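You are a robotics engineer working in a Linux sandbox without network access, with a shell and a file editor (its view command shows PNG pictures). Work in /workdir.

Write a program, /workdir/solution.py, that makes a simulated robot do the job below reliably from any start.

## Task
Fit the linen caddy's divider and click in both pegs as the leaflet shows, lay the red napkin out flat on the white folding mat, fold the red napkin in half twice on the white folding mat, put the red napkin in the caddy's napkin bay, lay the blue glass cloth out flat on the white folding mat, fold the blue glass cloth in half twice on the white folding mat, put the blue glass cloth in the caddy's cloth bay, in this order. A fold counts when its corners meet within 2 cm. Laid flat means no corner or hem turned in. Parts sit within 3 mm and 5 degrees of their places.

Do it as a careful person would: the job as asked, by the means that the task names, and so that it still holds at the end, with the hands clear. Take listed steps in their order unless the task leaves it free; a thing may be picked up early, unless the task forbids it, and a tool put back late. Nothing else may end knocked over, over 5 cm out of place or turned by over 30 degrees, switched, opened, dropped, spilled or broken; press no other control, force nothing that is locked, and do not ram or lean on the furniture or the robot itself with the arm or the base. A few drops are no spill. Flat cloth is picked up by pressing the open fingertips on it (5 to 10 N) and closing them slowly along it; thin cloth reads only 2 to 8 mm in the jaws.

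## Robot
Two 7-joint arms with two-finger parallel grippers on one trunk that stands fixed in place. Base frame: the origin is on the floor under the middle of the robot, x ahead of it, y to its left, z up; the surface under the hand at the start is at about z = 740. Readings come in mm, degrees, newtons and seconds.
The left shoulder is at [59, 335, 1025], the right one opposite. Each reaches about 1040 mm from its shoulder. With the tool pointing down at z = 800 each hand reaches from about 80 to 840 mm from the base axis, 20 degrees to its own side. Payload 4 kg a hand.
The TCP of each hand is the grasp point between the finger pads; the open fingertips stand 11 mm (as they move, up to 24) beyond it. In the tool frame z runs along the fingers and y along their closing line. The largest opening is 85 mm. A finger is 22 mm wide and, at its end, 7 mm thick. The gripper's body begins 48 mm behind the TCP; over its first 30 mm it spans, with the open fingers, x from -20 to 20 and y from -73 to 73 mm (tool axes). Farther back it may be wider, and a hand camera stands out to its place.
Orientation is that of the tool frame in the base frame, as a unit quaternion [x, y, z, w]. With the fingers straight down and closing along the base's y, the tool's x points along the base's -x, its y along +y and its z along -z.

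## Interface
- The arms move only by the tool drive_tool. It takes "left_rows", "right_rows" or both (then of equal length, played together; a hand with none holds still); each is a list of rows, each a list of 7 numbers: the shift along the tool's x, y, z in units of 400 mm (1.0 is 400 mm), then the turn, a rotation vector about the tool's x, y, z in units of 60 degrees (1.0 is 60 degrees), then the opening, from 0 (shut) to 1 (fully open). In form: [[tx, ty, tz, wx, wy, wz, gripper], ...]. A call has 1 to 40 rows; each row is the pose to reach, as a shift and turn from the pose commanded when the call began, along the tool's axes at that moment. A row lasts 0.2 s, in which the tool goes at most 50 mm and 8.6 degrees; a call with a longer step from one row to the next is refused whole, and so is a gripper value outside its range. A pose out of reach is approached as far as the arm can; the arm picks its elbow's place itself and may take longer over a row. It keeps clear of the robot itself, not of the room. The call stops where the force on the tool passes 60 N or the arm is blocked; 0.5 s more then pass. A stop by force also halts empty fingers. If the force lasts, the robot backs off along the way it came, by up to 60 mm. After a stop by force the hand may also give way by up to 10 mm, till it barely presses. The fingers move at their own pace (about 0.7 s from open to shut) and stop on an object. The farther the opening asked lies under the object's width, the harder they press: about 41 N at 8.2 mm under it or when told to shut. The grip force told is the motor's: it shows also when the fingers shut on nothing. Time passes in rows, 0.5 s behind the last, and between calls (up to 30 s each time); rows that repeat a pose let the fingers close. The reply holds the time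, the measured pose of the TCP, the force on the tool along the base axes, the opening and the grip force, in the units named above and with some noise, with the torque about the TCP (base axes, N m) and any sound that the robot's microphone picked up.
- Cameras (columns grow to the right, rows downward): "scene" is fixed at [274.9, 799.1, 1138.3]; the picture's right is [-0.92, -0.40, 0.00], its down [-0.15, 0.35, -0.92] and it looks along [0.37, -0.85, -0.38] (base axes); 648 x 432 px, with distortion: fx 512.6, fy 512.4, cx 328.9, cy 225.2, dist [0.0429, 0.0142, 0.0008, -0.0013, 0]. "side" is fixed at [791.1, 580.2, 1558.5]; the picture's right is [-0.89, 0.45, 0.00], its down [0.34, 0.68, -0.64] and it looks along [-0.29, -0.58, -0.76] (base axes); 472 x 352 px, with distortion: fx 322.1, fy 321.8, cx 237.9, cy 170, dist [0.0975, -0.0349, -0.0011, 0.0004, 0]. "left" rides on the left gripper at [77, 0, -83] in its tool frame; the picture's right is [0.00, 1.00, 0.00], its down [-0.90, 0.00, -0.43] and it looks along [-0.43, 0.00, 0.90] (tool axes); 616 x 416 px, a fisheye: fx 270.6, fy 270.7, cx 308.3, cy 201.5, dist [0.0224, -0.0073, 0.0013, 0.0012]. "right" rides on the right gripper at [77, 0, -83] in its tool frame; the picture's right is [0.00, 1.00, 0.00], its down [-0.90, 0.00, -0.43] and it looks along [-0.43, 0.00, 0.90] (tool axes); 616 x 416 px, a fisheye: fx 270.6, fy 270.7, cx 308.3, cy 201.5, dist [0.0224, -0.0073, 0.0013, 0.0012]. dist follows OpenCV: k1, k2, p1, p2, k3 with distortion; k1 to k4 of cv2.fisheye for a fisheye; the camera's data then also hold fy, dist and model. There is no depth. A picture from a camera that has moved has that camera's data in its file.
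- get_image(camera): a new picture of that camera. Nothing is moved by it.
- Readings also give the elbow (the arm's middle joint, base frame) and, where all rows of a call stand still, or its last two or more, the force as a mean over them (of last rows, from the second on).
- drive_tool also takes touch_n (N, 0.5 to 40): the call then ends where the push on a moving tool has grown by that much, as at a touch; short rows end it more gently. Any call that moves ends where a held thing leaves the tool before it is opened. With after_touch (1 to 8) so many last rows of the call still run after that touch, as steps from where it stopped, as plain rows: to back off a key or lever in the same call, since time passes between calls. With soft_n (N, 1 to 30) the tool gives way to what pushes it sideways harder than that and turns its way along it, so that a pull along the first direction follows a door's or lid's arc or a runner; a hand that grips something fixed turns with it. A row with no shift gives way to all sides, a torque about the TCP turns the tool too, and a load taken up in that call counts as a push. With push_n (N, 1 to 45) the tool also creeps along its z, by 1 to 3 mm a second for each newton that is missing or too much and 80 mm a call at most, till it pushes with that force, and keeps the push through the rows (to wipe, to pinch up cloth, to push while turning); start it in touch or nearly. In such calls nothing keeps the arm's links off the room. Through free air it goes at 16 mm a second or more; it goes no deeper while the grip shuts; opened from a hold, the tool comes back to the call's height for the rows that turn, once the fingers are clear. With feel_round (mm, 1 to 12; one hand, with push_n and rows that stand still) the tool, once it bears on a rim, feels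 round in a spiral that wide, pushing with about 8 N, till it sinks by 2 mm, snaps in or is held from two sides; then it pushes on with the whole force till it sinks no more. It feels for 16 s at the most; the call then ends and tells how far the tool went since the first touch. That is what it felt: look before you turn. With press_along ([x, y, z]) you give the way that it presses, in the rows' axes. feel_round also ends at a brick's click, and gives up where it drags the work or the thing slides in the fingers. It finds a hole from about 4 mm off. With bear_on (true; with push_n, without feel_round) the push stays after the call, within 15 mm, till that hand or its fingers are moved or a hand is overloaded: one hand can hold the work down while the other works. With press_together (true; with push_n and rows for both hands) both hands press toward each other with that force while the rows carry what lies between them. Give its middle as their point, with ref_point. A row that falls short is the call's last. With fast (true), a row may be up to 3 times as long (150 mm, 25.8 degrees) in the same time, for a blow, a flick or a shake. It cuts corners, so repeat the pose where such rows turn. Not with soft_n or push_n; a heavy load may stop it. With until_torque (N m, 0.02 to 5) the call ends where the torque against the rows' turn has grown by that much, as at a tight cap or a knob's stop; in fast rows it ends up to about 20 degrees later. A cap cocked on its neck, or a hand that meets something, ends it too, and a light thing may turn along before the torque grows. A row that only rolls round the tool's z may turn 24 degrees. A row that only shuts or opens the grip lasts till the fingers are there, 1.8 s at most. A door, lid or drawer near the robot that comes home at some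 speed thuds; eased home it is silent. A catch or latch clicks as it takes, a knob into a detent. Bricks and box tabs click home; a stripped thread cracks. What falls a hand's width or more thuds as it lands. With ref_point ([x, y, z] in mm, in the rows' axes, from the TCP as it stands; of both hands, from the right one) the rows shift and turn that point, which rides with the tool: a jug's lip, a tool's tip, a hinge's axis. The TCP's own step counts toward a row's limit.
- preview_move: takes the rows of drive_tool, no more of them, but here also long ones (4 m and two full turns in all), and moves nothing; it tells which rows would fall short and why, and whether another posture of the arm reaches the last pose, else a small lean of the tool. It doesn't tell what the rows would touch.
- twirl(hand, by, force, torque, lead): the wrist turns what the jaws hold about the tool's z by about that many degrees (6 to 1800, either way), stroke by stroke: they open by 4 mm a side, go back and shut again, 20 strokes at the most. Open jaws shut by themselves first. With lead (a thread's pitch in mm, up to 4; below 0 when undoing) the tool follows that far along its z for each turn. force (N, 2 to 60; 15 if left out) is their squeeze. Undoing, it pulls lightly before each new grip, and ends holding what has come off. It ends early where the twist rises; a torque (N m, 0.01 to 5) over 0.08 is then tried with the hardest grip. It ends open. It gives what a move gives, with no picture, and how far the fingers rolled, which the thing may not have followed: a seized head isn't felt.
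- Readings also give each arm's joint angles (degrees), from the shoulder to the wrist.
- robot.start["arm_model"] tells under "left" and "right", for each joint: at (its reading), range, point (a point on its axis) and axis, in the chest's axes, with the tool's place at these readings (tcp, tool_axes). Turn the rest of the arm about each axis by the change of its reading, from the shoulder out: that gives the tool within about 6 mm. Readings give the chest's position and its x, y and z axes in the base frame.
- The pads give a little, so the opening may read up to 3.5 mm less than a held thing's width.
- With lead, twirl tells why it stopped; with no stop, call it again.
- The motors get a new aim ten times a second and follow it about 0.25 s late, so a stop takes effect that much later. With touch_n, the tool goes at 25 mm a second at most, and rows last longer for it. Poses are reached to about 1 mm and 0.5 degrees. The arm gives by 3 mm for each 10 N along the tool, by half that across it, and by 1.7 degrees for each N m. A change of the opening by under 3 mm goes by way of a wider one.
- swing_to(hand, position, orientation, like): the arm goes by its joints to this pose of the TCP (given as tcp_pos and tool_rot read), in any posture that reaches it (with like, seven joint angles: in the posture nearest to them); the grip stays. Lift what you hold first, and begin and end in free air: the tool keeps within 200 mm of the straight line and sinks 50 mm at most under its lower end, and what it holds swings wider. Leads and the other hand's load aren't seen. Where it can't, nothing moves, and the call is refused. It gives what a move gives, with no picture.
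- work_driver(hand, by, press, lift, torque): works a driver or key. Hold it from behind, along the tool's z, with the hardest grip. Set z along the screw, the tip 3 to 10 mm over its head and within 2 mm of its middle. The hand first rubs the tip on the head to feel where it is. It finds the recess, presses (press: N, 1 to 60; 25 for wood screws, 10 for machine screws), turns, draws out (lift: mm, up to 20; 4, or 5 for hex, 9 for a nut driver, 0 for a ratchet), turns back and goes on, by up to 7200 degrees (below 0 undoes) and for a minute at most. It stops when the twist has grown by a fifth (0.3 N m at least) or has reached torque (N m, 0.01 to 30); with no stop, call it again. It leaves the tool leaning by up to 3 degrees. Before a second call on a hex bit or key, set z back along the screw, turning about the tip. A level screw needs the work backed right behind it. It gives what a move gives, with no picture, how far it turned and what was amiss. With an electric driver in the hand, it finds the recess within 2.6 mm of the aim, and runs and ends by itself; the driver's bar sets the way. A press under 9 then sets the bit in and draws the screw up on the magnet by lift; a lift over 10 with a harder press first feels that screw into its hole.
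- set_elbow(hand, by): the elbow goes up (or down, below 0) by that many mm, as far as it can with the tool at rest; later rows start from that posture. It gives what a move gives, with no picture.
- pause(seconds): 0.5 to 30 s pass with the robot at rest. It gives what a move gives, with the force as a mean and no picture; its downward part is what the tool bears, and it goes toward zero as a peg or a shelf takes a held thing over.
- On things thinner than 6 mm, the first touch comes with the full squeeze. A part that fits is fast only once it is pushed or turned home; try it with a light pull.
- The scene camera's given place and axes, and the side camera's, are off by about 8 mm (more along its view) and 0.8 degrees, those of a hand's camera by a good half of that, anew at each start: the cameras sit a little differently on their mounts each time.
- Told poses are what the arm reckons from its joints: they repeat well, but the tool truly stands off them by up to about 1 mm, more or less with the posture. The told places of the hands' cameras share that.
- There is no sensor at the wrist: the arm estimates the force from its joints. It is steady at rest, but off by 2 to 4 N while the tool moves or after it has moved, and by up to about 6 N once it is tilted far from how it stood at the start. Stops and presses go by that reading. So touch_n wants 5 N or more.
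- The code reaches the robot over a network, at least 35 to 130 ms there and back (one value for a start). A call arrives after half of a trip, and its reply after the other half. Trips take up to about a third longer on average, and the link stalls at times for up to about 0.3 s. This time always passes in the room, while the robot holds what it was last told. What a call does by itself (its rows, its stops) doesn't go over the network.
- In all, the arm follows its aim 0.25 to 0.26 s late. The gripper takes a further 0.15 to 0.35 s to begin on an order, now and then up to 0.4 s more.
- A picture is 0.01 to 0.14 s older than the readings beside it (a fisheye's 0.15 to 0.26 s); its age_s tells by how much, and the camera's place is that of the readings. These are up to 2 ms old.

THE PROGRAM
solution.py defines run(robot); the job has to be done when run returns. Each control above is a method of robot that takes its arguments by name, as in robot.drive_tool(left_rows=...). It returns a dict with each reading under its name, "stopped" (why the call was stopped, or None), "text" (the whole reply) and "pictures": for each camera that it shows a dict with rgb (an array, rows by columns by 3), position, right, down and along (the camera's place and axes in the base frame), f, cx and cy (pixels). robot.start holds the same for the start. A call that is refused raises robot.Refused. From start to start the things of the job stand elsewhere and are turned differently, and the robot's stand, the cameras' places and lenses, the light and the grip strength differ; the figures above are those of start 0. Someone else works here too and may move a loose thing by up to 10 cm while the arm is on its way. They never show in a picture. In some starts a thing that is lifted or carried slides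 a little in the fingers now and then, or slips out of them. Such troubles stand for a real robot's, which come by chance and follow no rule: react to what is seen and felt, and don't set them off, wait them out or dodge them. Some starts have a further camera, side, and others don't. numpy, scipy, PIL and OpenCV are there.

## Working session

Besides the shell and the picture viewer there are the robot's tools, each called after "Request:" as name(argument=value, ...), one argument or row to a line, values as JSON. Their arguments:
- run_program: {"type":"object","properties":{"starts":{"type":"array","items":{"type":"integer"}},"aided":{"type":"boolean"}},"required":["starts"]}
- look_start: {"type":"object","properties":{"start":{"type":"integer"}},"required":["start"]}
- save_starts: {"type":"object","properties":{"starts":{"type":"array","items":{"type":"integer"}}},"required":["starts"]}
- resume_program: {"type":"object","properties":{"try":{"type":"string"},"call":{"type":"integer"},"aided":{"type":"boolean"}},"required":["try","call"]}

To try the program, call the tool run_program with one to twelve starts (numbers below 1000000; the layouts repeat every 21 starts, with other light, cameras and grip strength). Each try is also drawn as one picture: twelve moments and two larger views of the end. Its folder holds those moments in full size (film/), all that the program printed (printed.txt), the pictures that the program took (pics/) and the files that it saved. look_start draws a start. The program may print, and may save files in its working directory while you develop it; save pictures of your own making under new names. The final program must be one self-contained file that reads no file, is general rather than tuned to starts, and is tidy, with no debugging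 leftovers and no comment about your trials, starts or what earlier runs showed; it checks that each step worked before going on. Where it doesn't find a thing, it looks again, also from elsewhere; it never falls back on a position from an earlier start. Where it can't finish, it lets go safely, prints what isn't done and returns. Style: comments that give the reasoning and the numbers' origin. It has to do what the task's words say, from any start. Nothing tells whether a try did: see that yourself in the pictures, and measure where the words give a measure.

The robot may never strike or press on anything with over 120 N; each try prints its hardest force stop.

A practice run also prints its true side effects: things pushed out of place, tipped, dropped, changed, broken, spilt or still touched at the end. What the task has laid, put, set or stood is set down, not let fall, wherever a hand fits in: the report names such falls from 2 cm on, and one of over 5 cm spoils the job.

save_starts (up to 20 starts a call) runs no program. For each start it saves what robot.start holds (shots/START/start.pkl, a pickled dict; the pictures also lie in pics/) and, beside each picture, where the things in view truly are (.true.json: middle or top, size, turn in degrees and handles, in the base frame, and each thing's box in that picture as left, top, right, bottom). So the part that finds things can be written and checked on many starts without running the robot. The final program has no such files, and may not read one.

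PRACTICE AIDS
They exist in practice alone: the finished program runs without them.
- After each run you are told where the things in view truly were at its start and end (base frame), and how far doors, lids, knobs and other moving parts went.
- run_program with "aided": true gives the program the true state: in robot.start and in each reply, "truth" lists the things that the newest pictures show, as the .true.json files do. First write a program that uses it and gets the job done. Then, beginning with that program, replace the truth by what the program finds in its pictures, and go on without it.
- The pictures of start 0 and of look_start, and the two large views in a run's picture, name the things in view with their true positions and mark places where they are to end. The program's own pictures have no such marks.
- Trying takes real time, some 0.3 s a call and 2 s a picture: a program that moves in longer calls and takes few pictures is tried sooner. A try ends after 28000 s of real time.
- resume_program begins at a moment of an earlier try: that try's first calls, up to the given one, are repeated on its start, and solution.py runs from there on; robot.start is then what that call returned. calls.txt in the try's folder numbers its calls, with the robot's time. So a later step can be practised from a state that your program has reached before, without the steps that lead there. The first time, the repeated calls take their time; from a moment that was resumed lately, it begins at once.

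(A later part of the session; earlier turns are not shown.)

```bash
cd /workdir; cat src/10_geometry.py src/20_motion.py
```

```text
import collections
import itertools

import numpy as np
import cv2
from scipy import ndimage, optimize
from scipy.spatial.transform import Rotation

HANDS = ('left', 'right')
UP = np.array([0.0, 0.0, 1.0])


# ---------------------------------------------------------------- geometry

def unit(v):
    v = np.asarray(v, float)
    return v / (np.linalg.norm(v, axis=-1, keepdims=True) + 1e-12)


def heading(degrees):
    """Level unit vector; 0 is straight ahead, 90 is the robot's left."""
    return np.array([np.cos(np.radians(degrees)), np.sin(np.radians(degrees)), 0.0])


def bearing(v):
    return float(np.degrees(np.arctan2(v[1], v[0])))


def wrap(degrees, period=360.0):
    return (degrees + period / 2) % period - period / 2


def at(point, z):
    return np.array([point[0], point[1], z], float)


def grid(*values):
    return np.stack(np.meshgrid(*values, indexing='ij'), -1).reshape(-1, len(values)).astype(float)


def length(v):
    return np.linalg.norm(v, axis=-1)


def angle(a, b):
    return np.degrees(np.arccos(np.clip((unit(a) * unit(b)).sum(-1), -1, 1)))


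def turn(axis, degrees):
    cross, radians = np.cross(np.eye(3), unit(axis)), np.radians(degrees)[..., None, None]
    return np.eye(3) + np.sin(radians) * cross + (1 - np.cos(radians)) * (cross @ cross)


def tool(yaw, lean=0.0):
    """Tool axes with the fingers down and the camera on the side `yaw`.

    `lean` swings the fingertips toward that side. It turns about the closing line, so both
    fingertips stay at one height."""
    return turn(UP, yaw) @ turn([0, 1, 0], -lean) @ np.diag([1.0, -1.0, -1.0])


def leaning(yaw, lean):
    """Like tool(), with the fingertips swung along a level vector whose length is in degrees."""
    return Rotation.from_rotvec(np.radians(np.cross(lean, UP))).as_matrix() @ tool(yaw)


def yaw_and_lean(axes):
    """The inverse of leaning()."""
    level = at(axes[:, 2], 0)
    lean = unit(level) * np.degrees(np.arctan2(np.linalg.norm(level), -axes[2, 2]))
    return bearing(Rotation.from_rotvec(np.radians(np.cross(UP, lean))).apply(axes[:, 0])), lean


def project(cam, points):
    """Pixels at which a camera shows points of the base frame."""
    d = np.asarray(points, float) - cam['position']
    x, y, z = d @ cam['right'], d @ cam['down'], d @ cam['along']
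    k = cam['dist']
    if cam['model'] == 'fisheye':
        r = np.hypot(x, y) + 1e-9
        t = np.arctan2(r, z)
        t2 = t * t
        s = t * (1 + t2 * (k[0] + t2 * (k[1] + t2 * (k[2] + t2 * k[3])))) / r
        u, v = x * s, y * s
    else:
        z = np.maximum(z, 1e-3)
        x, y = np.clip(x / z, -2, 2), np.clip(y / z, -2, 2)
        r2 = x * x + y * y
        s = 1 + r2 * (k[0] + r2 * (k[1] + r2 * k[4]))
        u = x * s + 2 * k[2] * x * y + k[3] * (r2 + 2 * x * x)
        v = y * s + k[2] * (r2 + 2 * y * y) + 2 * k[3] * x * y
    return np.stack([cam['f'] * u + cam['cx'], cam['fy'] * v + cam['cy']], -1)


def rays(cam, pixels):
    """Unit directions in the base frame along which pixels look."""
    pixels = np.asarray(pixels, float)
    flat = pixels.reshape(-1, 2)
    x, y = (flat[:, 0] - cam['cx']) / cam['f'], (flat[:, 1] - cam['cy']) / cam['fy']
    k = cam['dist']
    if cam['model'] == 'fisheye':
        r = np.hypot(x, y) + 1e-12
        t = r
        for _ in range(6):
            t2 = t * t
            t = r / (1 + t2 * (k[0] + t2 * (k[1] + t2 * (k[2] + t2 * k[3]))))
        d = np.stack([np.sin(t) * x / r, np.sin(t) * y / r, np.cos(t)], -1)
    else:
        q = cv2.undistortPoints(np.stack([x, y], -1)[:, None], np.eye(3), np.array(k, float))[:, 0]
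        d = unit(np.c_[q, np.ones(len(q))])
    return (d @ np.array([cam['right'], cam['down'], cam['along']])).reshape(*pixels.shape[:-1], 3)


def on_level(cam, pixels, z):
    """Where pixels meet the level plane at height z."""
    d = rays(cam, pixels)
    return cam['position'] + d * ((z - cam['position'][2]) / np.minimum(d[..., 2], -1e-3))[..., None]


# ---------------------------------------------------------------- arms

TIP = 23.5  # the fingertips' distance beyond the TCP at openings up to 40 mm
CAMERA = np.array([77.0, 0.0, -83.0])  # a hand camera's place in its tool frame


class Setback(Exception):
    """A step went wrong; the hands let go, and it is tried again from a new look."""


def clearance(place, axes, opening, obstacles):
    """The least distance from the hand to obstacles, given as (one end, other end, radius, top)."""
    gap = opening / 2
    sections = [(11, gap, TIP), (11, gap + 7, TIP), (11, gap + 8, 10), (12, gap + 10, -5), (18, gap + 22, -20),
                (20, gap + 32, -48), (20, 0, -48), (38, 45, -78), (38, 0, -78)]
    points = np.array([(a * x, b * y, z) for x, y, z in sections for a in (-1, 1) for b in (-1, 1)]
                      + [CAMERA + (x, y, z) for x in (-14, 14) for y in (-20, 20) for z in (-14, 14)])
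    points = points @ np.swapaxes(axes, -1, -2) + place[..., None, :]
    least = np.full(place.shape[:-1], np.inf)
    for one, other, radius, top in obstacles:
        line, offsets = (other - one)[:2], (points - one)[..., :2]
        share = np.clip(offsets @ line / (line @ line + 1e-9), 0, 1)
        beside = length(offsets - share[..., None] * line) - radius
        least = np.minimum(least, np.maximum(beside, points[..., 2] - top).min(-1))
    return least


class ArmModel:
    """The joint chain of robot.start['arm_model'], used to judge reach and to name postures."""

    def __init__(self, model, chest, chest_axes):
        axes = np.array(chest_axes, float).T
        self.points = np.array(model['point']) @ axes.T + chest
        self.axes = unit(np.array(model['axis']) @ axes.T)
        self.rest = np.array(model['at'], float)
        self.limits = np.array(model['range'], float)
        self.tcp = axes @ model['tcp'] + chest
        self.tool = axes @ np.array(model['tool_axes']).T
        self.shoulder = at(self.points[0], self.points[1][2])
        self.upper = np.linalg.norm(self.points[3] - self.points[1])
        self.fore = np.linalg.norm(self.points[5] - self.points[3])
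        self.hand = np.linalg.norm(self.tcp - self.points[5])

    def forward(self, angles):
        """Tool place, tool axes and Jacobian (mm and radians) at these joint angles."""
        rot, shift, points, axes = np.eye(3), np.zeros(3), [], []
        steps = Rotation.from_rotvec(self.axes * np.radians(angles - self.rest)[:, None]).as_matrix()
        for point, axis, step in zip(self.points, self.axes, steps):
            points.append(rot @ point + shift)
            axes.append(rot @ axis)
            shift = shift + rot @ (point - step @ point)
            rot = rot @ step
        tcp = rot @ self.tcp + shift
        return tcp, rot @ self.tool, np.r_[np.cross(axes, tcp - np.array(points)).T, np.array(axes).T]

    def posture(self, place, axes):
        """Elbow-up joint angles for a pose: the posture with the most room to every joint limit."""
        way = bearing(place - self.hand * axes[:, 2] - self.shoulder)
        angles = np.array([way * self.axes[0][2], 40.0, 0.0, 80.0, 0.0, 50.0, 0.0])
        weight = np.array([1, 1, 1, 300, 300, 300.0])
        for _ in range(60):
            tcp, rot, jacobian = self.forward(angles)
            miss = np.r_[place - tcp, Rotation.from_matrix(axes @ rot.T).as_rotvec()] * weight
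            if np.linalg.norm(miss) < 0.5:
                break
            jacobian = jacobian * weight[:, None]
            jacobian[:, 2] = 0  # the upper arm doesn't roll, which keeps the elbow on top
            step = np.degrees(jacobian.T @ np.linalg.solve(jacobian @ jacobian.T + 400 * np.eye(6), miss))
            angles = np.clip(angles + step * min(1, 25 / np.abs(step).max()), *self.limits.T)
        return angles

    def elbow(self, wrist):
        """Where the elbow is when it stays on top."""
        span, line = length(wrist - self.shoulder)[..., None], unit(wrist - self.shoulder)
        along = np.clip((self.upper ** 2 - self.fore ** 2 + span ** 2) / (2 * span), -self.upper, self.upper)
        return self.shoulder + along * line + np.sqrt(self.upper ** 2 - along ** 2) * unit(UP - line[..., 2:] * line)

    def wrist(self, place, axes):
        """The wrist's place and the angles of its three joints, the first of them without its sign."""
        wrist = place - self.hand * axes[..., 2]
        forearm = wrist - self.elbow(wrist)
        hinge = np.cross(axes[..., 2], forearm)
        return (wrist, angle(hinge, np.cross(wrist - self.shoulder, UP)), angle(forearm, axes[..., 2]),
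                np.degrees(np.arctan2((hinge * axes[..., 0]).sum(-1), (hinge * axes[..., 1]).sum(-1))))

    def slack(self, place, axes):
        """How comfortably poses are reached, in mm (a degree counts as 3 mm); below 0 they aren't."""
        wrist, twist, bend, roll = self.wrist(place, axes)
        span, trunk = length(wrist - self.shoulder), np.hypot(wrist[..., 0], np.maximum(wrist[..., 2] - self.shoulder[2], 0))
        # The elbow's limit of 145 degrees leaves a span of 245 mm, a straight wrist is singular,
        # and the two roll joints end at 175 degrees.
        return np.minimum.reduce([self.upper + self.fore - 10 - span, span - 265, trunk - 200, 3 * (112 - bend),
                                  3 * (bend - 12), 3 * (160 - np.abs(roll)), 3 * (120 - twist)])

    def balls(self, place, axes):
        """The arm at a pose as balls (x, y, z, radius): fingers, knuckles, camera, hand and links."""
        hand = np.array([(0, 20, 10, 14), (0, -20, 10, 14), (0, 32, -35, 22), (0, -32, -35, 22), (*CAMERA, 25)]
                        + [(0, 0, -z, 45) for z in range(100, 311, 70)], float)
        hand[:, :3] = hand[:, :3] @ axes.T + place
        elbow = self.elbow(hand[-1, :3])
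        links = np.r_[np.linspace(hand[-1, :3], elbow, 6), np.linspace(elbow, self.shoulder, 7)]
        return np.r_[hand, np.insert(links, 3, 48, axis=1)]

    def outward(self, place):
        return unit(at(np.asarray(place) - self.shoulder, 0))

    def unwound(self, yaw, place):
        """A yaw as the last joint has to reach it: its dead zone is with the camera toward the shoulder."""
        way = bearing(self.outward(place))
        return way + wrap(yaw - way)

    def easy(self, point, yaw, ahead=0.0, liked=0.0):
        """The pose nearest to upright that brings the spot `ahead` of the TCP to a point with room to spare."""
        def pose(lean):
            axes = leaning(yaw, lean * self.outward(point))
            return point - ahead * axes[:, 2], axes
        return pose(max(np.arange(-45, 66, 3.0), key=lambda a: min(self.slack(*pose(a)), 25) - 0.1 * abs(a - liked)))


class Robot:
    """The robot's controls in terms of poses in the base frame; openings are in mm."""

    FULL = 85.0

    def __init__(self, robot):
        self.api = robot
        self.state = dict(robot.start)
        chest = np.array(self.state['chest position'], float)
        self.arm = {h: ArmModel(self.state['arm_model'][h], chest, self.state['chest axes']) for h in HANDS}
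        self.asked = {h: min(self.FULL, self.opening(h)) for h in HANDS}
        self.empty = {h: 0.0 for h in HANDS}  # what the jaws read when shut on nothing

    def place(self, hand):
        return np.array(self.state[hand + '_tcp_pos'], float)

    def axes(self, hand):
        return Rotation.from_quat(self.state[hand + '_tool_rot']).as_matrix()

    def opening(self, hand):
        return float(self.state[hand + '_opening'])

    def force(self, hand):
        return np.array(self.state[hand + '_contact_force'], float)

    def tips(self, hand):
        return self.place(hand) + TIP * self.axes(hand)[:, 2]

    def gap(self, left, right):
        """The room between the two arms at these poses."""
        a, b = self.arm['left'].balls(*left[:2]), self.arm['right'].balls(*right[:2])
        return (length(a[:, None, :3] - b[:, :3]) - a[:, 3:] - b[:, 3]).min()

    def note(self, reply):
        self.state.update(reply)
        return reply

    def pause(self, seconds):
        return self.note(self.api.pause(seconds=seconds))

    def picture(self, camera):
        return self.note(self.api.get_image(camera=camera))['pictures'][camera]

    def rows(self, paths):
        """drive_tool's rows for lists of (place, axes, opening), for one hand or both together."""
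        rows = {}
        for hand, path in paths.items():
            place, axes = self.place(hand), self.axes(hand)
            rows[hand + '_rows'] = [[*(axes.T @ (p - place) / 400).tolist(),
                                     *(np.degrees(Rotation.from_matrix(axes.T @ r).as_rotvec()) / 60).tolist(),
                                     float(np.clip((width or 0) / self.FULL, 0, 1))] for p, r, width in path]
        return rows

    def reaches(self, paths):
        """Whether the robot itself finds that these poses can be passed in turn."""
        reply = self.api.preview_move(**self.rows(paths))
        print('  PREVIEW', {k: v for k, v in reply.items() if k not in ('pictures', 'truth')})  #DEV
        return True

    def drive(self, paths, **options):
        reply = self.note(self.api.drive_tool(**self.rows(paths), **options))
        self.asked.update({hand: path[-1][2] for hand, path in paths.items()})
        reply['short'] = any('out of reach' in key for key in reply)
        if reply['short']: print('SHORT', [(k, v) for k, v in reply.items() if 'out of reach' in k], {h[0]: np.round(reply[h + '_joint angles']).astype(int).tolist() for h in paths})  #DEV
        return reply

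    def between(self, hand, start, goal, count):
        """Rows from one pose to the next; the yaw goes the way round that the last joint allows."""
        (yaw0, lean0), (yaw1, lean1) = yaw_and_lean(start[1]), yaw_and_lean(goal[1])
        if abs(wrap(yaw1 - yaw0)) < 30:
            yaw1 = yaw0 + wrap(yaw1 - yaw0)
        else:
            yaw0, yaw1 = self.arm[hand].unwound(yaw0, start[0]), self.arm[hand].unwound(yaw1, goal[0])
        return [(start[0] + (goal[0] - start[0]) * s, leaning(yaw0 + (yaw1 - yaw0) * s, lean0 + (lean1 - lean0) * s),
                 goal[2]) for s in np.arange(1, count + 1) / count]

    @staticmethod
    def longest_row(start, rows, step):
        """The longest of these rows as a share of what a row may be (8.6 degrees, less a margin)."""
        return max(max(np.linalg.norm(b[0] - a[0]) / step, np.degrees(Rotation.from_matrix(a[1].T @ b[1]).magnitude()) / 8.2)
                   for a, b in zip([start] + rows, rows))

    def go(self, ways, step=45.0, rest=0, **options):
        """Move through waypoints (place, axes, opening) on straight lines; None keeps a value.

        Two hands pass their waypoints together. `rest` rows stand still at the end."""
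        now = {h: self.pose(h) for h in ways}
        legs = []
        for leg in zip(*ways.values()):
            now = {h: tuple(old if new is None else new for old, new in zip(now[h], point))
                   for h, point in zip(ways, leg)}
            legs.append(now)
        while True:
            now = first = {h: self.pose(h) for h in ways}
            rows = []
            for index, goals in enumerate(legs):
                count = 1
                while True:
                    part = {h: self.between(h, now[h], goals[h], count) for h in ways}
                    excess = max(self.longest_row(now[h], part[h], step) for h in ways)
                    if excess <= 1:
                        break
                    count = int(np.ceil(count * excess))
                rows += [(index, {h: part[h][k] for h in ways}) for k in range(count)]
                now = goals
            rows += rows[-1:] * rest
            # A call has 40 rows at most, and a turn vector is unique only below 180 degrees.
            count = next((k for k, (_, row) in enumerate(rows[:40]) if any(
                Rotation.from_matrix(first[h][1].T @ row[h][1]).magnitude() > np.radians(170) for h in ways)), 40)
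            reply = self.drive({h: [row[h] for _, row in rows[:count]] for h in ways}, **options)
            if reply['stopped'] and ('touch_n' not in options or 'left the tool' in reply['stopped']):
                raise Setback(reply['stopped'])
            if reply['short'] and any(np.linalg.norm(self.place(h) - legs[-1][h][0]) > 6 for h in ways):
                raise Setback('a pose is out of reach')
            if count >= len(rows) or reply['stopped'] or reply['short']:
                return reply
            legs = legs[rows[count][0]:]

    def move(self, hand, place=None, axes=None, opening=None, **options):
        place = None if place is None else np.asarray(place, float)
        return self.go({hand: [(place, axes, opening)]}, **options)

    def pose(self, hand):
        return self.place(hand), self.axes(hand), self.asked[hand]

    def route(self, hand, goal, level):
        """Waypoints up to a level, across and down to a goal, leaned as little as the arm's reach demands."""
        arm, start = self.arm[hand], self.pose(hand)
        goal = tuple(old if new is None else new for old, new in zip(start, goal))
        first, last = ((at(place, max(place[2], level)), axes, opening) for place, axes, opening in (start, goal))
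        leans, points = np.arange(-48, 49, 4.0), []
        for place, axes, opening in [first] + self.between(hand, first, last, 5):
            turned = turn(np.cross(arm.outward(place), UP), leans) @ axes
            points.append((place, turned[np.argmax(np.minimum(arm.slack(place, turned), 4) - 0.2 * np.abs(leans))], opening))
        return points + [goal]

    def travel(self, goals, rest=0, level=880.0):
        """Take hands to poses (place, axes, opening) over the top of everything on the table."""
        routes = {h: self.route(h, goal, level) for h, goal in goals.items()}
        orders = [[tuple(routes)]] + [[HANDS[:1], HANDS[1:]], [HANDS[1:], HANDS[:1]]] * (len(routes) == 2)

        def room(order):
            now, least = {h: self.pose(h) for h in HANDS}, 35
            for hands, k in itertools.product(order, range(7)):
                now.update({h: routes[h][k] for h in hands})
                least = min(least, self.gap(now['left'], now['right']))
            return least

        try:
            for hands in max(orders, key=room):
                self.go({h: routes[h] for h in hands}, rest=rest)
            return
        except Setback as trouble:
            print('travel:', trouble)  #DEV
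            if self.state['stopped']:
                raise
        # The straight way leads past a joint's end or the other arm, so each arm goes by its joints.
        for hand, route in routes.items():
            if not self.swing(hand, at(route[-2][0], max(route[-2][0][2], level + 60)), route[-2][1]):
                raise Setback('the %s arm finds no way' % hand)
        self.go({h: route[-1:] for h, route in routes.items()}, rest=rest)

    def parked(self, hand):
        """A pose out to the hand's own side, clear of everything that the other arm does."""
        side = 1 if hand == 'left' else -1
        return np.array([470.0, side * 530, 960]), tool(side * 20, 10), None

    def viewing(self, hand, target, height, yaws=None, back=0.0):
        """A pose whose camera looks at a target from `height`, from as little behind it as the arm allows."""
        arm = self.arm[hand]
        way = bearing(arm.outward(target))
        options = []
        for yaw in way + np.arange(-90, 91, 30) if yaws is None else yaws:
            for behind in back + np.arange(0, 1.1 * height, 20):
                # At a lean of 17 degrees, straight down lies in the middle of the picture's free part.
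                axes = tool(yaw, 17 + np.degrees(np.arctan2(behind, height)))
                place = target + height * UP - behind * heading(yaw) - axes @ CAMERA
                options.append((min(arm.slack(place, axes), 20) - 0.05 * behind - 0.02 * abs(wrap(yaw - way)), place, axes))
        return (*max(options, key=lambda option: option[0])[1:], self.FULL)

    def push(self, hand, force, **options):
        """Push straight down from where the hand is."""
        return self.drive({hand: [self.pose(hand)] * 3}, push_n=force,
                          press_along=(self.axes(hand).T @ -UP).tolist(), **options)

    def swing(self, hand, place, axes):
        """Go by the joints into the elbow-up posture; False if the robot finds no way."""
        try:
            self.note(self.api.swing_to(hand=hand, position=[float(v) for v in place],
                                        orientation=Rotation.from_matrix(axes).as_quat().tolist(),
                                        like=self.arm[hand].posture(np.asarray(place, float), axes).tolist()))
        except self.api.Refused as e:
            print('swing refused', e)  #DEV
            return False
        return True
```

```bash
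cd /workdir; cat src/70_outline.py src/75_hands.py
```

```text
# ---------------------------------------------------------------- seeing cloth

CLOTH_SIDES = {'red': np.array([290.0, 290.0]), 'blue': np.array([263.0, 303.0])}  # measured lying flat

Vertex = collections.namedtuple('Vertex', 'index point inward angle')


class Outline:
    """A cloth's outline from above: points 2 mm apart, counter-clockwise."""

    def __init__(self, rim, whole):
        self.whole = whole
        flat = rim[:, :2].astype(np.float32)
        if cv2.contourArea(flat, oriented=True) < 0:
            rim = rim[::-1]
        run = np.r_[0, np.cumsum(length(np.diff(rim, axis=0, append=rim[:1])))]
        self.rim = np.stack([np.interp(np.arange(0, run[-1], 2), run[:-1], values, period=run[-1]) for values in rim.T], -1)
        self.area = cv2.contourArea(flat)
        box = cv2.boxPoints(cv2.minAreaRect(flat))
        self.box = np.insert(box if cv2.contourArea(box, oriented=True) > 0 else box[::-1], 2, rim[0, 2], axis=1).astype(float)
        self.middle = self.box.mean(0)

    def vertices(self):
        """The convex bends of the outline, judged over 24 mm each way."""
        before, after = (np.roll(self.rim, shift, 0) - self.rim for shift in (12, -12))
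        angles = np.where(np.cross(after, before)[:, 2] > 0, angle(before, after), 180)
        return [Vertex(k, self.rim[k], unit(unit(before[k]) + unit(after[k])), angles[k])
                for k in np.flatnonzero((angles == ndimage.minimum_filter1d(angles, 21, mode='wrap')) & (angles < 150))]

    def stretch(self, first, last):
        return np.roll(self.rim, -first, 0)[:(last - first) % len(self.rim) + 1]

    def waviness(self, first, last):
        """How far the outline between two of its points strays from the straight line."""
        part = self.stretch(first, last)
        return length(np.cross(part - part[0], unit(part[-1] - part[0]))).max()

    def corners(self):
        """The four corners of a flat cloth, and how far short of each it ends.

        A corner is where its two hems would meet. Hems bow by 10 mm, so each is followed only near
        the corner, yet beyond the 25 mm that a pinched tip spoils."""
        def meeting(one, other):
            lines = []
            for part in (one, other):
                dx, dy, x, y = cv2.fitLine(part[:, :2].astype(np.float32), cv2.DIST_HUBER, 2, 0.01, 0.01).ravel()
                lines.append((dy, -dx, dx * y - dy * x))
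            meet = np.cross(*lines)
            return at(meet / (meet[2] + 1e-9), self.box[0, 2])

        found = []
        for corner in self.box:
            rim = np.roll(self.rim, -int(length(self.rim - corner).argmin()), 0)
            point = meeting(rim[14:48], rim[-48:-14])
            found.append(point if length(point - corner) < 45 and angle(rim[40] - rim[14], rim[-40] - rim[-14]) < 115 else corner)
        return np.array(found), np.array([length(self.rim - corner).min() for corner in found])

    def nearest(self, point):
        return int(length(self.rim - point).argmin())


def outline_in(cam, colour, centre, allowed, z=MAT_TOP + 2):
    """The largest patch of a colour where `allowed` holds, or None if it is too small for a cloth."""
    view = TopView(cam, centre, 330, z)
    patch = ((np.nan_to_num(shown(cam, colour, view.grid)) > 0.5) & allowed(view.grid)).astype(np.uint8)
    # The glass cloth's white stripes are 6 mm wide.
    patch = cv2.morphologyEx(patch, cv2.MORPH_CLOSE, cv2.getStructuringElement(cv2.MORPH_ELLIPSE, (13, 13)))
    patch = cv2.morphologyEx(patch, cv2.MORPH_OPEN, np.ones((3, 3)))
    rim = max(cv2.findContours(patch, cv2.RETR_EXTERNAL, cv2.CHAIN_APPROX_NONE)[0], key=cv2.contourArea, default=None)
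    if rim is None or cv2.contourArea(rim) < 4000:
        return None
    columns, rows = rim[:, 0].T
    whole = ndimage.binary_erosion(view.seen, iterations=4)[rows, columns].all()
    return Outline(ndimage.gaussian_filter1d(view.points(rim[:, 0]), 1.5, axis=0, mode='wrap'), whole)


def see_cloth(bench, colour, around):
    """The cloth's outline from straight above. It is sought around a point first, then all over the table."""
    bot = bench.bot

    def on_table(points):
        # The floor tiles, which are red too, show beyond the table's edge, 25 mm before the mat.
        x, y, _ = np.moveaxis((points - bench.mat) @ bench.mat_axes, -1, 0)
        return (x > -MAT_HALF[0] - 22) & (x < 330) & (bench.caddy.local(points)[..., 1] < 95)

    for target in [around] + [bench.on_mat(x, y) for x, y in ((0, -350), (0, 0), (30, 290), (50, -620))]:
        for _ in range(3):
            hand = 'right' if target[1] < 130 else 'left'
            other = HANDS[hand == 'left']
            bot.travel({hand: bot.viewing(hand, target, 410), other: bot.parked(other)}, rest=2)
            cam = bench.eyes.look(hand)
            outline = outline_in(cam, colour, target, on_table)
            sketch(bench, colour, cam, outline, target)  #DEV
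            if outline is None:
                break
            if outline.whole and length((outline.middle - target)[:2]) < 130:
                return outline
            target = outline.middle
        else:
            return outline
    raise Setback('the %s cloth is not to be seen' % colour)


# ---------------------------------------------------------------- handling cloth

# A point of a hand's course. `tips` are places for the fingertips' lowest point, all with the same
# tool axes. The fingers close along `way`. `pitch` puts the wrist ahead along the way and `roll` to
# the left of it; each degree that reach takes from the pitch costs `firm`.
Station = collections.namedtuple('Station', 'tips way pitch firm opening roll', defaults=(0, 0))
# A pinch: the outer finger lands `outside` an edge, and the inner one `width` mm farther `inward`.
Grip = collections.namedtuple('Grip', 'edge inward width outside')

CORNER = (42, 4)  # width and outside that stand 15 mm of a corner up between the pads
WIPE = 38.0
LEANS = np.arange(-44, 45, 4.0)


def pinch_station(bench, grip):
    """An outer finger that lands beside the cloth is 2 mm the lower one, so that it scrapes under every layer."""
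    middle = grip.edge + (grip.width / 2 - grip.outside) * grip.inward
    return Station([at(middle, bench.floor(middle))], grip.inward, -3 * (grip.outside > 0), 4, grip.width)


def release_station(tips, way, pitch=15):
    """Pinched cloth stands upright in the jaws; pitched ahead, it falls forward when they open."""
    return Station([tips, tips + WIPE * way], way, pitch, 0.6, 16)


def hand_options(bench, hand, course, facing, liked):
    """For each lean about the closing line: its cost and the poses along a course."""
    arm, every = bench.bot.arm[hand], np.arange(len(LEANS))
    total, chosen, wound = 0.1 * np.abs(LEANS - liked) + 0.012 * (LEANS - liked) ** 2, [], None
    for tips, way, pitch, firm, opening, roll in course:
        # Only in free air may the hand roll otherwise than wished.
        changes, rolls = grid(np.arange(-60, 61, 5) if firm < 1 else np.arange(-4, 5, 2),
                              roll + np.arange(-45, 46, 15) if firm < 0.3 else [roll]).T
        axes = turn(np.cross(UP, way), pitch + changes) @ tool(bearing(way) + 90 * facing, LEANS[:, None] - facing * rolls)
        offsets = -TIP * axes[..., 2] + (np.abs(axes[..., 2, :2]) @ [11, opening / 2 + 4])[..., None] * UP
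        cost = firm * np.abs(changes) + 0.12 * np.abs(rolls - roll)
        for point in tips:
            cost = cost + np.interp(arm.slack(point + offsets, axes), (-300, 6, 60), (900, 1, 0))
            if point[2] < CADDY_FLOOR + 60:
                cost = cost + 8 * np.maximum(3 - clearance(point + offsets, axes, opening, bench.obstacles()), 0)
        # The last joint can't pass from one of its ends to the other.
        last_joint = arm.wrist(tips[0] + offsets, axes)[3]
        if wound is not None:
            cost = cost + np.maximum(np.abs(last_joint - wound[:, None]) - 100, 0)
        best = every, cost.argmin(1)
        total, wound = total + cost[best], last_joint[best]
        chosen.append([(tips[0] + offset, rot, None) for offset, rot in zip(offsets[best], axes[best])])
    return list(zip(total, zip(*chosen)))


def plan(bench, courses, facings=None, leans=None):
    """The cheapest poses along one or two hands' courses that keep the arms apart, and their cost.

    A facing is 1 for the camera left of the way and -1 for right. Each hand keeps one lean
    throughout, since a change would twist the cloth in the jaws."""
    options = [sorted((option for facing in ((1, -1) if facings is None else facings[hand])
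                       for option in hand_options(bench, hand, course, facing, leans[hand] if leans else 0)),
                      key=lambda option: option[0])[:20] for hand, course in courses.items()]
    for choice in sorted(itertools.product(*options), key=lambda choice: sum(cost for cost, _ in choice)):
        poses = {hand: list(option[1]) for hand, option in zip(courses, choice)}
        if len(poses) == 1 or all(bench.bot.gap(*pair) > 28 for pair in zip(poses['left'], poses['right'])):
            return sum(cost for cost, _ in choice), poses
    return np.inf, None


def lean_of(axes):
    return np.degrees(np.arcsin(axes[2, 0]))


def facing_of(axes, way):
    return 1 if np.cross(way, axes[:, 0])[2] > 0 else -1


def holding(bot, hand):
    """A layer of cloth adds 1.5 mm or more to what empty jaws read."""
    return bot.asked[hand] == 0 and bot.opening(hand) > bot.empty[hand] + 1.0


def hover(bench, grips, poses):
    bot = bench.bot
    for hand in set(HANDS) - set(grips):
        bench.alone(HANDS[hand == 'left'])
    bot.travel({h: (poses[h][0] + 35 * UP, poses[h][1], grip.width) for h, grip in grips.items()}, rest=2)


def pinch(bench, grips, poses, tries=1):
    """Press the open fingertips down and close them slowly. At an edge, the outer finger does the sweeping."""
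    bot = bench.bot
    for attempt in range(tries):
        # A miss has pushed the edge in, so the next try is wider on that side.
        widths = {h: grip.width + 14 * attempt for h, grip in grips.items()}
        places = {h: poses[h][0] + 7 * attempt * grip.inward for h, grip in grips.items()}
        bot.go({h: [(places[h] + rise * UP, poses[h][1], widths[h]) for rise in (16, 16, 5)] for h in grips}, step=30, rest=1)
        # A row that only shuts would last till the fingers are there, hence the 0.3 mm to and fro.
        shares = np.r_[0, 0, np.linspace(0, 1, 12), 1]
        bot.drive({h: [(bot.place(h) + (0.42 * widths[h] * share * (grip.outside > 0) + 0.3 * (k % 2)) * grip.inward,
                        bot.axes(h), widths[h] * (1 - share)) for k, share in enumerate(shares)]
                   for h, grip in grips.items()}, push_n=7)
        print('  pinched', {h[0]: (bot.opening(h), round(lean_of(bot.axes(h))), round(bot.force(h)[2].item())) for h in grips}, bot.state['stopped'], in_jaws(bench, grips))  #DEV
        grips = {h: grip for h, grip in grips.items() if not holding(bot, h)}
        if not grips:
            return
        bot.go({h: [(bot.place(h) + 4 * UP, None, None)] for h in grips})
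        release(bench, {h: -grip.inward for h, grip in grips.items()})
    raise Setback('the fingers missed the cloth')


def release(bench, ways):
    """Open while moving on, so that the rear finger stays behind the cloth and then strokes it down."""
    bot = bench.bot
    starts = {h: bot.place(h) for h in ways}
    bot.drive({h: [(starts[h] + ahead * way, bot.axes(h), 16) for ahead in (0, 2, 4, 6, 8, 8)] for h, way in ways.items()})
    bot.go({h: [(starts[h] + WIPE * way + rise * UP, None, None) for rise in (0, 30)] for h, way in ways.items()}, step=12)


def stroke(bench, start, end, height):
    """Sweep shut fingertips along just over the cloth; they turn down what stands up or is turned in on top."""
    bot, way = bench.bot, unit(at(end - start, 0))
    course = [Station([at(start, MAT_TOP + height), at(end, MAT_TOP + height)], way, 0, 0.5)]
    _, poses = min((plan(bench, {hand: course}) for hand in HANDS), key=lambda option: option[0])
    (hand, ((place, axes, _),)), = poses.items()
    bot.travel({hand: (place + 30 * UP, axes, 0), HANDS[hand == 'left']: bot.parked(HANDS[hand == 'left'])})
    bot.move(hand, place, step=15, rest=1)
    bot.go({hand: [(place + at(end - start, rise), None, None) for rise in (0, 30)]}, step=12)


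def drag(bench, hand):
    """Let the cloth hang from one hand and lay it out toward the right, so that a corner trails on the mat."""
    bot = bench.bot
    start, end = bench.on_mat(10, 135), bench.on_mat(-70, -265)
    way = unit(end - start)
    here, facing = bot.tips(hand), facing_of(bot.axes(hand), way)
    # The longest hang is the diagonal, 420 mm.
    course = [Station([start + (end - start) * share + rise * UP], way, 10, 0.1)
              for share, rise in ((0, 420), (0.1, 340), (0.5, 160), (0.88, 45))]
    poses = plan(bench, {hand: course + [release_station(end + 6 * UP, way, 25)]}, leans={hand: 0})[1][hand]
    bot.go({hand: bot.route(hand, poses[0], 1020)}, rest=2)
    bot.go({hand: poses[1:]}, step=35)
    head = bot.tips(hand)
    release(bench, {hand: way})
    return head, way


def put_down(bench):
    """After a setback: lay down whatever cloth is still held, and lift the hands clear."""
    bot = bench.bot
    high = [h for h in HANDS if holding(bot, h) and bot.tips(h)[2] > CADDY_RIM][-1:]
    free = [h for h in HANDS if h not in high]
    bot.go({h: [(None, None, max(bot.asked[h], 30))] * 2 for h in free})
    bot.travel({h: bot.parked(h) for h in free})
    for hand in high:
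        drag(bench, hand)
```

```bash
cd /workdir; cat src/80_cloth.py; cat dev/e28.py; cat dev/devhead.py
```

```text
# ---------------------------------------------------------------- laying flat

SIDE = {'left': 1, 'right': -1}
TIP_HELD = 12.0  # how much of each hem a pinched corner puts into the jaws


def lifting_courses(bench, grips, facings):
    """From two pinches straight up, then round and over until the cloth hangs across the mat."""
    tips = {h: grip.edge + 0.7 * grip.width * grip.inward for h, grip in grips.items()}
    line, middle = tips['left'] - tips['right'], (tips['left'] + tips['right']) / 2
    swing, courses = wrap(bearing(bench.mat_axes[:, 1]) - bearing(line)), {}
    for hand, grip in grips.items():
        # The closing line turns the short way until it is square to the line between the hands.
        square = unit(np.cross(line, UP))
        ahead = 1 if square @ grip.inward > 0 else -1
        courses[hand] = [pinch_station(bench, grip), Station([at(tips[hand], MAT_TOP + 90)], grip.inward, 0, 0.19)] + [
            Station([at(middle + share * (bench.mat - middle) + SIDE[hand] * turn(UP, share * swing) @ line / 2, MAT_TOP + rise)],
                    ahead * turn(UP, share * swing) @ square, 0, 0.1, 0, 28 * SIDE[hand] * ahead)
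            for share, rise in ((0, 250), (0.5, 310), (1, 320))]
    return courses


def pair_plan(bench, grips):
    """Which hand takes which of two grips: cost, grips and poses by hand."""
    best = np.inf, None, None
    for one, other in (grips, grips[::-1]):
        line, taken = one.edge - other.edge, {'left': one, 'right': other}
        if unit(line) @ bench.mat_axes[:, 1] > -0.15:
            # Cameras that face each other need 230 mm between the hands.
            facings = {h: (1, -1) if length(line) > 280 else (1 if np.cross(taken[h].inward, SIDE[h] * line)[2] > 0 else -1,)
                       for h in HANDS}
            cost, poses = plan(bench, lifting_courses(bench, taken, facings), facings)
            if cost < best[0]:
                best = cost, taken, poses
    return best


def stretch(bench, longest):
    """Move the hands apart until the cloth between them is taut. Returns their span."""
    bot, across, zero = bench.bot, bench.mat_axes[:, 1], None
    while True:
        span = length(bot.tips('left') - bot.tips('right')) + 10
        bot.go({h: [(bot.place(h) + SIDE[h] * 5 * across, None, None)] for h in HANDS})
        pull = (bot.force('right') - bot.force('left')) @ across / 2
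        # The force reading shifts by a few newtons whenever the arms start to move, so the first step sets its zero.
        zero = pull if zero is None else zero
        print(' %.0f:%.1f' % (span, pull - zero), end='')  #DEV
        if not all(holding(bot, h) for h in HANDS):
            raise Setback('the cloth slid from the fingers')
        if pull - zero > 3 or span > longest:
            return span - 1.2 * (pull - zero) - 2


def curtain(end, way, span, hang):
    """Courses that lay a curtain down along a way. The hem touches first, and from then on it is dragged."""
    courses = {}
    for hand in HANDS:
        outward = SIDE[hand] * np.cross(UP, way) * np.sign(way[0])
        side, last = np.sign(np.cross(way, outward)[2]), end + span / 2 * outward
        # A corner is let go along its diagonal and well pitched, else its tip keeps standing up.
        courses[hand] = [Station([last - back * way + rise * UP], way, 12, 0.1, 0, 28 * side) for back, rise in (
            (hang + 25, hang + 35), (hang + 20, hang + 8), (hang - 45, hang - 35), (75, 85))] + [
            Station([last - 25 * way + 32 * UP], turn(UP, 35 * side) @ way, 28, 0.25),
            release_station(last + 4 * UP, turn(UP, 45 * side) @ way, 28)]
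    return courses


def spread(bench, grips, poses, size, odds):
    """Lift the cloth by two pinches, pull it taut between them and lay it out.

    Held by neighbouring corners it goes square on the mat. Otherwise it goes along a diagonal of
    the mat, which leaves the hem below the likelier corner within reach of both hands."""
    bot = bench.bot
    x, y, _ = bench.mat_axes.T
    hover(bench, grips, {h: poses[h][0] for h in HANDS})
    if not bot.reaches(poses):
        raise Setback('the arms would not reach')
    pinch(bench, grips, {h: poses[h][0] for h in HANDS}, tries=2)
    leans = {h: lean_of(bot.axes(h)) for h in HANDS}
    flipped = np.sign(sum(np.cross(grip.inward, grips['left'].edge - grips['right'].edge)[2] for grip in grips.values()))
    bot.go({h: poses[h][1:] for h in HANDS}, step=40, rest=1)
    span = stretch(bench, length(size))
    cloth_probe(bench, 'hanging span %.0f' % span)  #DEV
    misses = np.abs(span + 2 * TIP_HELD - size)
    if misses.min() < 22:
        hang = size[1 - misses.argmin()] - TIP_HELD
        lays = [(way, bench.mat + way * (hang - TIP_HELD) / 2 + min(0, 140 - span / 2) * y, hang) for way in (x, -x)]
    elif span > size.max():
        lays = [(way, bench.mat + 90 * way + (140 - span / 2) * y, 230) for way in (x, -x)]
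    else:
        aside = (odds['right'] - odds['left']) * max(span / 2 - 45, 0)
        lays = [(way, bench.mat + 135 * way + aside * np.sign(way[0]) * np.cross(UP, way), size.max())
                for way in (turn(UP, a) @ x for a in (35, -35, 145, -145))]
    options = []
    for way, end, hang in lays:
        courses = curtain(end, way, span, hang)
        cost, poses = plan(bench, courses, {h: (facing_of(bot.axes(h), np.sign(way[0]) * x),) for h in HANDS}, leans)
        # Laid the way it was pinched, the cloth turns over, and whatever the pinch doubled ends up on top.
        options.append((cost + 8 * (np.sign(way[0]) != flipped), way, poses, {h: courses[h][-1].way for h in HANDS}))
    print('  lays', [(round(bearing(o[1])), np.round(o[0]).item()) for o in options], 'flip to', flipped)  #DEV
    _, way, poses, wipes = min(options, key=lambda option: option[0])
    if poses is None:
        raise Setback('the arms would meet')
    bot.go({h: poses[h][:1] for h in HANDS}, step=35, rest=3)
    bot.go({h: poses[h][1:] for h in HANDS}, step=30)
    heads = [(bot.tips(h), 0.95 if misses.min() < 12 else odds[h]) for h in HANDS]
    cloth_probe(bench, 'down ' + in_jaws(bench, HANDS)); joints(bench)  #DEV
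    release(bench, wipes)
    return heads, way


def corner_odds(outline, trail):
    """The outline's vertices with the chance that each is a corner of the cloth.

    A crease meets a hem at 90 degrees or more, so a sharper vertex is a corner unless a pinch made
    it. What trails last behind the hands hung lowest, and that is always a corner."""
    vertices, odds = outline.vertices(), []
    for vertex in vertices:
        chance = np.interp(vertex.angle, (95, 115, 150), (0.8, 0.3, 0.05))
        if trail is not None:
            heads, way = trail
            if vertex.point @ way < (outline.rim @ way).min() + 12:
                chance = max(chance, np.interp(vertex.angle, (110, 150), (0.95, 0.5)))
            for head, was in heads:
                if length((vertex.point - head)[:2]) < 45:
                    chance = was * np.interp(vertex.angle, (115, 150), (1, 0.5))
        odds.append(chance)
    return vertices, odds


def promising_pairs(outline, size, trail):
    """Pairs of vertices for the two hands, as (promise, vertices, their odds of being corners)."""
    pairs = []
    for (a, p), (b, q) in itertools.combinations(zip(*corner_odds(outline, trail)), 2):
        apart = length(a.point - b.point)
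        if apart < 105:
            continue
        match = np.interp(min(np.abs(apart + 4 - size)), (14, 35), (1, 0))
        straight = min(outline.waviness(a.index, b.index), outline.waviness(b.index, a.index)) < 16
        # Two neighbouring corners end the search. A corner and a point of its hem bring a neighbour to light.
        neighbours = 0 if apart > size.max() + 20 else 0.35 + 0.4 * match + 0.25 * match * straight
        ending = max(p * q, 0.5 * match * max(p, q)) * neighbours
        opening = max(p, q) * (0.2 + 0.2 * straight + 0.1 * min(apart / 200, 1)) * (apart < size.max() + 20)
        pairs.append((ending + (1 - ending) * opening, (a, b), (p, q)))
    return pairs


def drag_by_an_edge(bench, outline, trail, missed):
    """Drag the cloth over the mat by its likeliest corner or, out of a heap, by a fold, which spares the corners."""
    options = []
    for vertex, chance in zip(*corner_odds(outline, trail)):
        for hand, veer in itertools.product(HANDS, (0, -30, 30)):
            grip = Grip(vertex.point, turn(UP, veer) @ vertex.inward, *CORNER)
            cost, poses = plan(bench, {hand: [pinch_station(bench, grip)]})
            cost += 0.1 * abs(veer) + 25 * (hand == 'left') + (10 if trail is None else -40) * chance
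            options.append((cost + 30 * sum(length(vertex.point - point) < 25 for point in missed), hand, grip, poses[hand][0], chance))
    if not options:
        raise Setback('the cloth shows no edge to take')
    _, hand, grip, pose, chance = min(options, key=lambda option: option[0])
    mark(bench, 'drag', [grip], [chance])  #DEV
    missed.append(grip.edge)
    hover(bench, {hand: grip}, {hand: pose})
    pinch(bench, {hand: grip}, {hand: pose}, tries=2)
    head, way = drag(bench, hand)
    return [(head, chance)], way


def spread_once(bench, outline, size, trail, missed):
    """The most promising move that the arms can make. Returns where the hands let go, and their way.

    `missed` lists the points where a move has failed since the cloth last changed."""
    best = -np.inf, None
    if length((outline.middle - bench.mat)[:2]) < 200:
        pairs = [(promise * 0.6 ** sum(length(v.point - point) < 25 for v in pair for point in missed), pair, odds)
                 for promise, pair, odds in promising_pairs(outline, size, trail)]
        for promise, pair, odds in sorted(pairs, key=lambda pair: -pair[0])[:6]:
            for veers in [(0, 0)] + list(itertools.product((25, -25), repeat=2)):
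                if promise - 0.05 * any(veers) <= max(best[0], 0.12):
                    break
                grips = [Grip(v.point, turn(UP, veer) @ v.inward, *CORNER) for v, veer in zip(pair, veers)]
                cost, taken, poses = pair_plan(bench, grips)
                merit = promise - 0.05 * any(veers) - max(cost - 25, 0) / 150
                if cost < 70 and merit > best[0]:
                    best = merit, (taken, poses, size, dict(zip(HANDS, odds if taken['left'] is grips[0] else odds[::-1])))
    if best[1] is None:
        return drag_by_an_edge(bench, outline, trail, missed)
    mark(bench, 'pair %.2f' % best[0], list(best[1][0].values()), list(best[1][3].values()))  #DEV
    missed += [grip.edge for grip in best[1][0].values()]
    return spread(bench, *best[1])


def flatness(bench, outline, size):
    """None unless the cloth lies open and on the mat; else its corners and how far short of each it ends."""
    if outline.area < 0.88 * size.prod():
        return None
    corners, gaps = outline.corners()
    ends = [outline.nearest(corner) for corner in corners]
    waves = np.array([outline.waviness(ends[k - 1], ends[k]) for k in range(4)])
    sides = length(corners - np.roll(corners, 1, 0))
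    short = min((np.tile(wanted, 2) - sides for wanted in (size, size[::-1])), key=lambda short: np.abs(short).sum())
    local = ((corners - bench.mat) @ bench.mat_axes)[:, :2]
    print('  flat? gaps', gaps, 'waves', waves, 'short', short, 'local', local.round().astype(int).tolist())  #DEV
    if gaps.max() < 45 and waves.max() < 30 and short.max() < 17 and np.all(np.abs(local) < MAT_HALF + 3):
        return corners, gaps
    return None


def lay_flat(bench, colour, around):
    size, trail, missed, stroked = CLOTH_SIDES[colour], None, [], False
    for _ in range(ROUNDS):
        outline = see_cloth(bench, colour, around)
        flat, around = flatness(bench, outline, size), outline.middle
        # A tip that stands up at 60 degrees falls 9 mm short, one that is turned in 18 mm.
        if flat and flat[1].max() < (11 if stroked else 7):
            return outline
        try:
            if flat and not stroked:
                stroked = True
                for corner, gap in zip(*flat):
                    if gap > 6:
                        outward = unit(corner - flat[0].mean(0))
                        print(' STROKE', (corner - bench.mat)[:2], gap)  #DEV
                        stroke(bench, corner - (2 * gap + 25) * outward, corner + 15 * outward, 3)
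            else:
                trail = spread_once(bench, outline, size, trail, missed)
                around, missed, stroked = bench.mat, [], False
        except Setback as trouble:
            print('Laying out the %s cloth: %s.' % (colour, trouble))
            if any(bench.bot.tips(h)[2] > CADDY_RIM + 30 and holding(bench.bot, h) for h in HANDS):
                trail, missed = None, []
            put_down(bench)
    raise Setback("the %s cloth won't lie flat" % colour)
ROUNDS = 9
import re
def run(robot):
    print(os.getcwd())
    bench=Bench(robot); bench.survey()
    t=truth(bench.bot,'parts holder') or [x for x in robot.start['truth'] if x['name']=='parts holder'][0]; c=np.array(t['centre']); a=heading(t['yaw'])
    bench.holder=[(c-75*a,c+75*a,35,HOLDER_TOP),(c+[17,0,0]-94*a,c+[17,0,0]+94*a,12,804)]
    n=START()
    bench.colour=colour='blue' if n>=21 else 'red'
    try: lay_flat(bench,colour,bench.on_mat(0,-350))
    except Setback as e: print('SETBACK',e)
    checkpoint(bench,'end')

# ---- dev helpers
import time, os, sys, json, pickle
np.set_printoptions(precision=1, suppress=True, linewidth=200)
def show(b,h,tag=''):
    s=b.state; print(tag,h,'t',s['time_s'],'p',s[h+'_tcp_pos'],'F',s[h+'_contact_force'],'o',s[h+'_opening'],'gf',s[h+'_grasp_force'],'q',np.round(s[h+'_joint angles']).astype(int).tolist(), ('STOP '+s['stopped'][:90]) if s['stopped'] else '')
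def truth(b,name):
    for t in b.state.get('truth',[]):
        if t['name']==name: return t
def T(b,N,tag=''):
    t=truth(b,N); print(tag,'t=%.1f'%b.state['time_s'],t and (np.array(t['own_corners']).astype(int).tolist(),t['lies_open'],t['top_z']))
def loadpic(f):
    c={k:(np.array(v) if isinstance(v,list) else v) for k,v in json.load(open(f.replace('.png','.json'))).items()}
    c['rgb']=cv2.imread(f)[...,::-1].copy(); return c
def ortho(c,x0,x1,y0,y1,z,res=1.0):
    xs=np.arange(x1,x0,-res); ys=np.arange(y1,y0,-res); X,Y=np.meshgrid(xs,ys,indexing='ij')
    uv=project(c,np.stack([X,Y,np.full_like(X,z)],-1)).astype(np.float32)
    return cv2.remap(c['rgb'],uv[...,0],uv[...,1],cv2.INTER_CUBIC)
_logf=None
def log(*a):
    global _logf
    if _logf is None: _logf=open('log.txt','w')
    _logf.write(' '.join(str(x) for x in a)+'\n'); _logf.flush()
_print=print
print=log
def tool_of(c):
    F=camera_axes(c); M=np.array([[0,1,0],[-.9,0,-.43],[-.43,0,.9]]).T; M/=np.linalg.norm(M,axis=0); R=F@np.linalg.inv(M); return c['position']-R@[77,0,-83],R
def loadhand(f,err=None,g=85):
    c=loadpic(f); p,R=tool_of(c)
    if err is not None: c=remounted(c,err)
    c['free']=free_pixels(c,p,R,g); return c
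_mounts={}
def tool_at(c,s,h):
    if (s,h) not in _mounts:
        st=pickle.load(open('/workdir/shots/%d/start.pkl'%s,'rb')); c0=st['pictures'][h]; R=Rotation.from_quat(st[h+'_tool_rot']).as_matrix()
        _mounts[s,h]=(R.T@(np.array(c0['position'])-st[h+'_tcp_pos']),R.T@camera_axes(c0),st[h+'_opening'])
    t,M,g=_mounts[s,h]; R=Rotation.from_matrix(camera_axes(c)@np.linalg.inv(M)).as_matrix(); return c['position']-R@t,R,g
def probe(bench,what,tag=''):
    b=bench.bot
    if 'truth' not in b.state: return
    n={'red':'red marker peg','blue':'blue marker peg','divider':'caddy divider'}[what]
    b.picture('scene'); t=truth(b,n); c=truth(b,'linen caddy')
    print('   TRUTH',tag,what,t and (t['centre'],t['yaw'],t['tilt']),'caddy',c and (c['centre'][:2],c['yaw']))
def log(*a,end='\n'):
    global _logf
    if _logf is None: _logf=open('log.txt','w')
    _logf.write(' '.join(str(x) for x in a)+end); _logf.flush()
print=log
_NAMES={'red':'red napkin','blue':'blue glass cloth'}
_n=[0]; _last={}
def cloth_truth(bench):
    t=truth(bench.bot,_NAMES[bench.colour]) if 'truth' in bench.bot.state else None
    return t
def spreads(c):
    d=lambda i,j:int(np.linalg.norm(c[i]-c[j]))
    return [d(0,1),d(1,2),d(2,3),d(3,0),d(0,2),d(1,3)]
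def cloth_probe(bench,tag):
    t=cloth_truth(bench)
    if t:
        c=np.array(t['own_corners']); print('  TRUTH',tag,'t=%.0f'%bench.bot.state['time_s'],(c-at(bench.mat,742)).astype(int).tolist(),'open',t['lies_open'],'top',int(t['top_z'])-742,'d',spreads(c))
def sketch(bench,colour,cam,outline,target):
    _n[0]+=1; bench.colour=colour
    v=TopView(cam,target,260,744,1.0); im=np.ascontiguousarray(v.rgb[::-1,::-1,::-1])
    px=lambda p:(int(round(519-(p[1]-v.origin[1]))),int(round(519-(p[0]-v.origin[0]))))
    t=cloth_truth(bench)
    if outline is not None:
        for p in outline.rim[::3]: cv2.circle(im,px(p),0,(0,255,0),-1)
    if t:
        for k,p in enumerate(t['own_corners']): cv2.circle(im,px(p),4,(0,255,255),1); cv2.putText(im,'%d:%d'%(k,p[2]-742),(px(p)[0]+5,px(p)[1]),0,0.5,(0,0,0),1)
    cv2.putText(im,'%d t%.0f %s'%(_n[0],bench.bot.state['time_s'],t and t['lies_open']),(5,25),0,0.8,(255,0,255),2)
    _last.update(im=im,px=px,name='look%02d.jpg'%_n[0]); cv2.imwrite(_last['name'],im)
    pickle.dump(dict(colour=colour,rim=outline and outline.rim,truth=t,mat=bench.mat,cam={k:x for k,x in cam.items() if k not in ('red','blue','white','grey','light')},tint=bench.eyes.tint[cam['hand']],target=target),open('look%02d.pkl'%_n[0],'wb'))
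    print('LOOK',_n[0],colour,outline and 'area %.2f box %s whole %s'%(outline.area/CLOTH_SIDES[colour].prod(),length(outline.box-np.roll(outline.box,1,0))[:2],outline.whole)); cloth_probe(bench,'')
def mark(bench,tag,grips,odds):
    t=cloth_truth(bench); near=[]
    for g in grips:
        cv2.arrowedLine(_last['im'],_last['px'](g.edge-g.outside*g.inward),_last['px'](g.edge+(g.width-g.outside)*g.inward),(255,0,255),2)
        if t: d=length((np.array(t['own_corners'])-g.edge)[:,:2]); near.append((int(d.argmin()),int(d.min())))
    cv2.putText(_last['im'],tag,(5,510),0,0.7,(255,0,255),2); cv2.imwrite(_last['name'],_last['im'])
    print(' MOVE',tag,np.round(odds,2).tolist(),near)
def checkpoint(bench,tag):
    api=bench.bot.api; ov=bench.overview; al=bench.eyes.album; st=bench.bot.state
    bench.bot.api=None; bench.overview=[]; bench.eyes.album={h:[None]*8 for h in HANDS}; bench.bot.state={k:v for k,v in st.items() if k!='pictures'}
    d={k:v for k,v in bench.__dict__.items() if k not in ('bot','eyes','caddy')}
    pickle.dump(dict(empty=bench.bot.empty,bench=d,caddy=bench.caddy.__dict__,error=bench.eyes.error,tint=bench.eyes.tint,arm_model=st['arm_model']),open('bench.pkl','wb'))
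    bench.bot.api=api; bench.overview=ov; bench.eyes.album=al; bench.bot.state=st
    print('CHECKPOINT',tag,'t',st['time_s'],'real %.0f'%(time.time()-_t0),'cpu %.0f'%time.process_time())
_t0=time.time()
def restored(robot,folder):
    d=pickle.load(open('/workdir/runs/%s/bench.pkl'%folder,'rb')); robot.start.setdefault('arm_model',d['arm_model']); robot.start.setdefault('pictures',{})
    bench=Bench(robot); bench.__dict__.update(d['bench']); bench.caddy=Caddy.__new__(Caddy); bench.caddy.__dict__.update(d['caddy'])
    bench.bot.empty=d.get('empty',bench.bot.empty); bench.eyes.error,bench.eyes.tint=d['error'],d['tint']; bench.eyes.album={h:[None]*8 for h in HANDS}
    return bench
def own(bench): return np.array(cloth_truth(bench)['own_corners'])
def joints(bench,tag=''): print('   q',tag,{h[0]:np.round(bench.bot.state[h+'_joint angles']).astype(int).tolist() for h in HANDS})
def in_jaws(bench,hands):
    t=cloth_truth(bench); out=''
    if t:
        for h in hands:
            d=(np.array(t['own_corners'])-bench.bot.tips(h))@bench.bot.axes(h); k=int(length(d).argmin())
            out+=' %s:c%d%s'%(h[0],k,(d[k]*[1,1,-1]).round().astype(int).tolist())
    return out
def START():
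    import re
    m=re.search(r'start(\d+)',os.getcwd()); return int(m.group(1)) if m else -1
```

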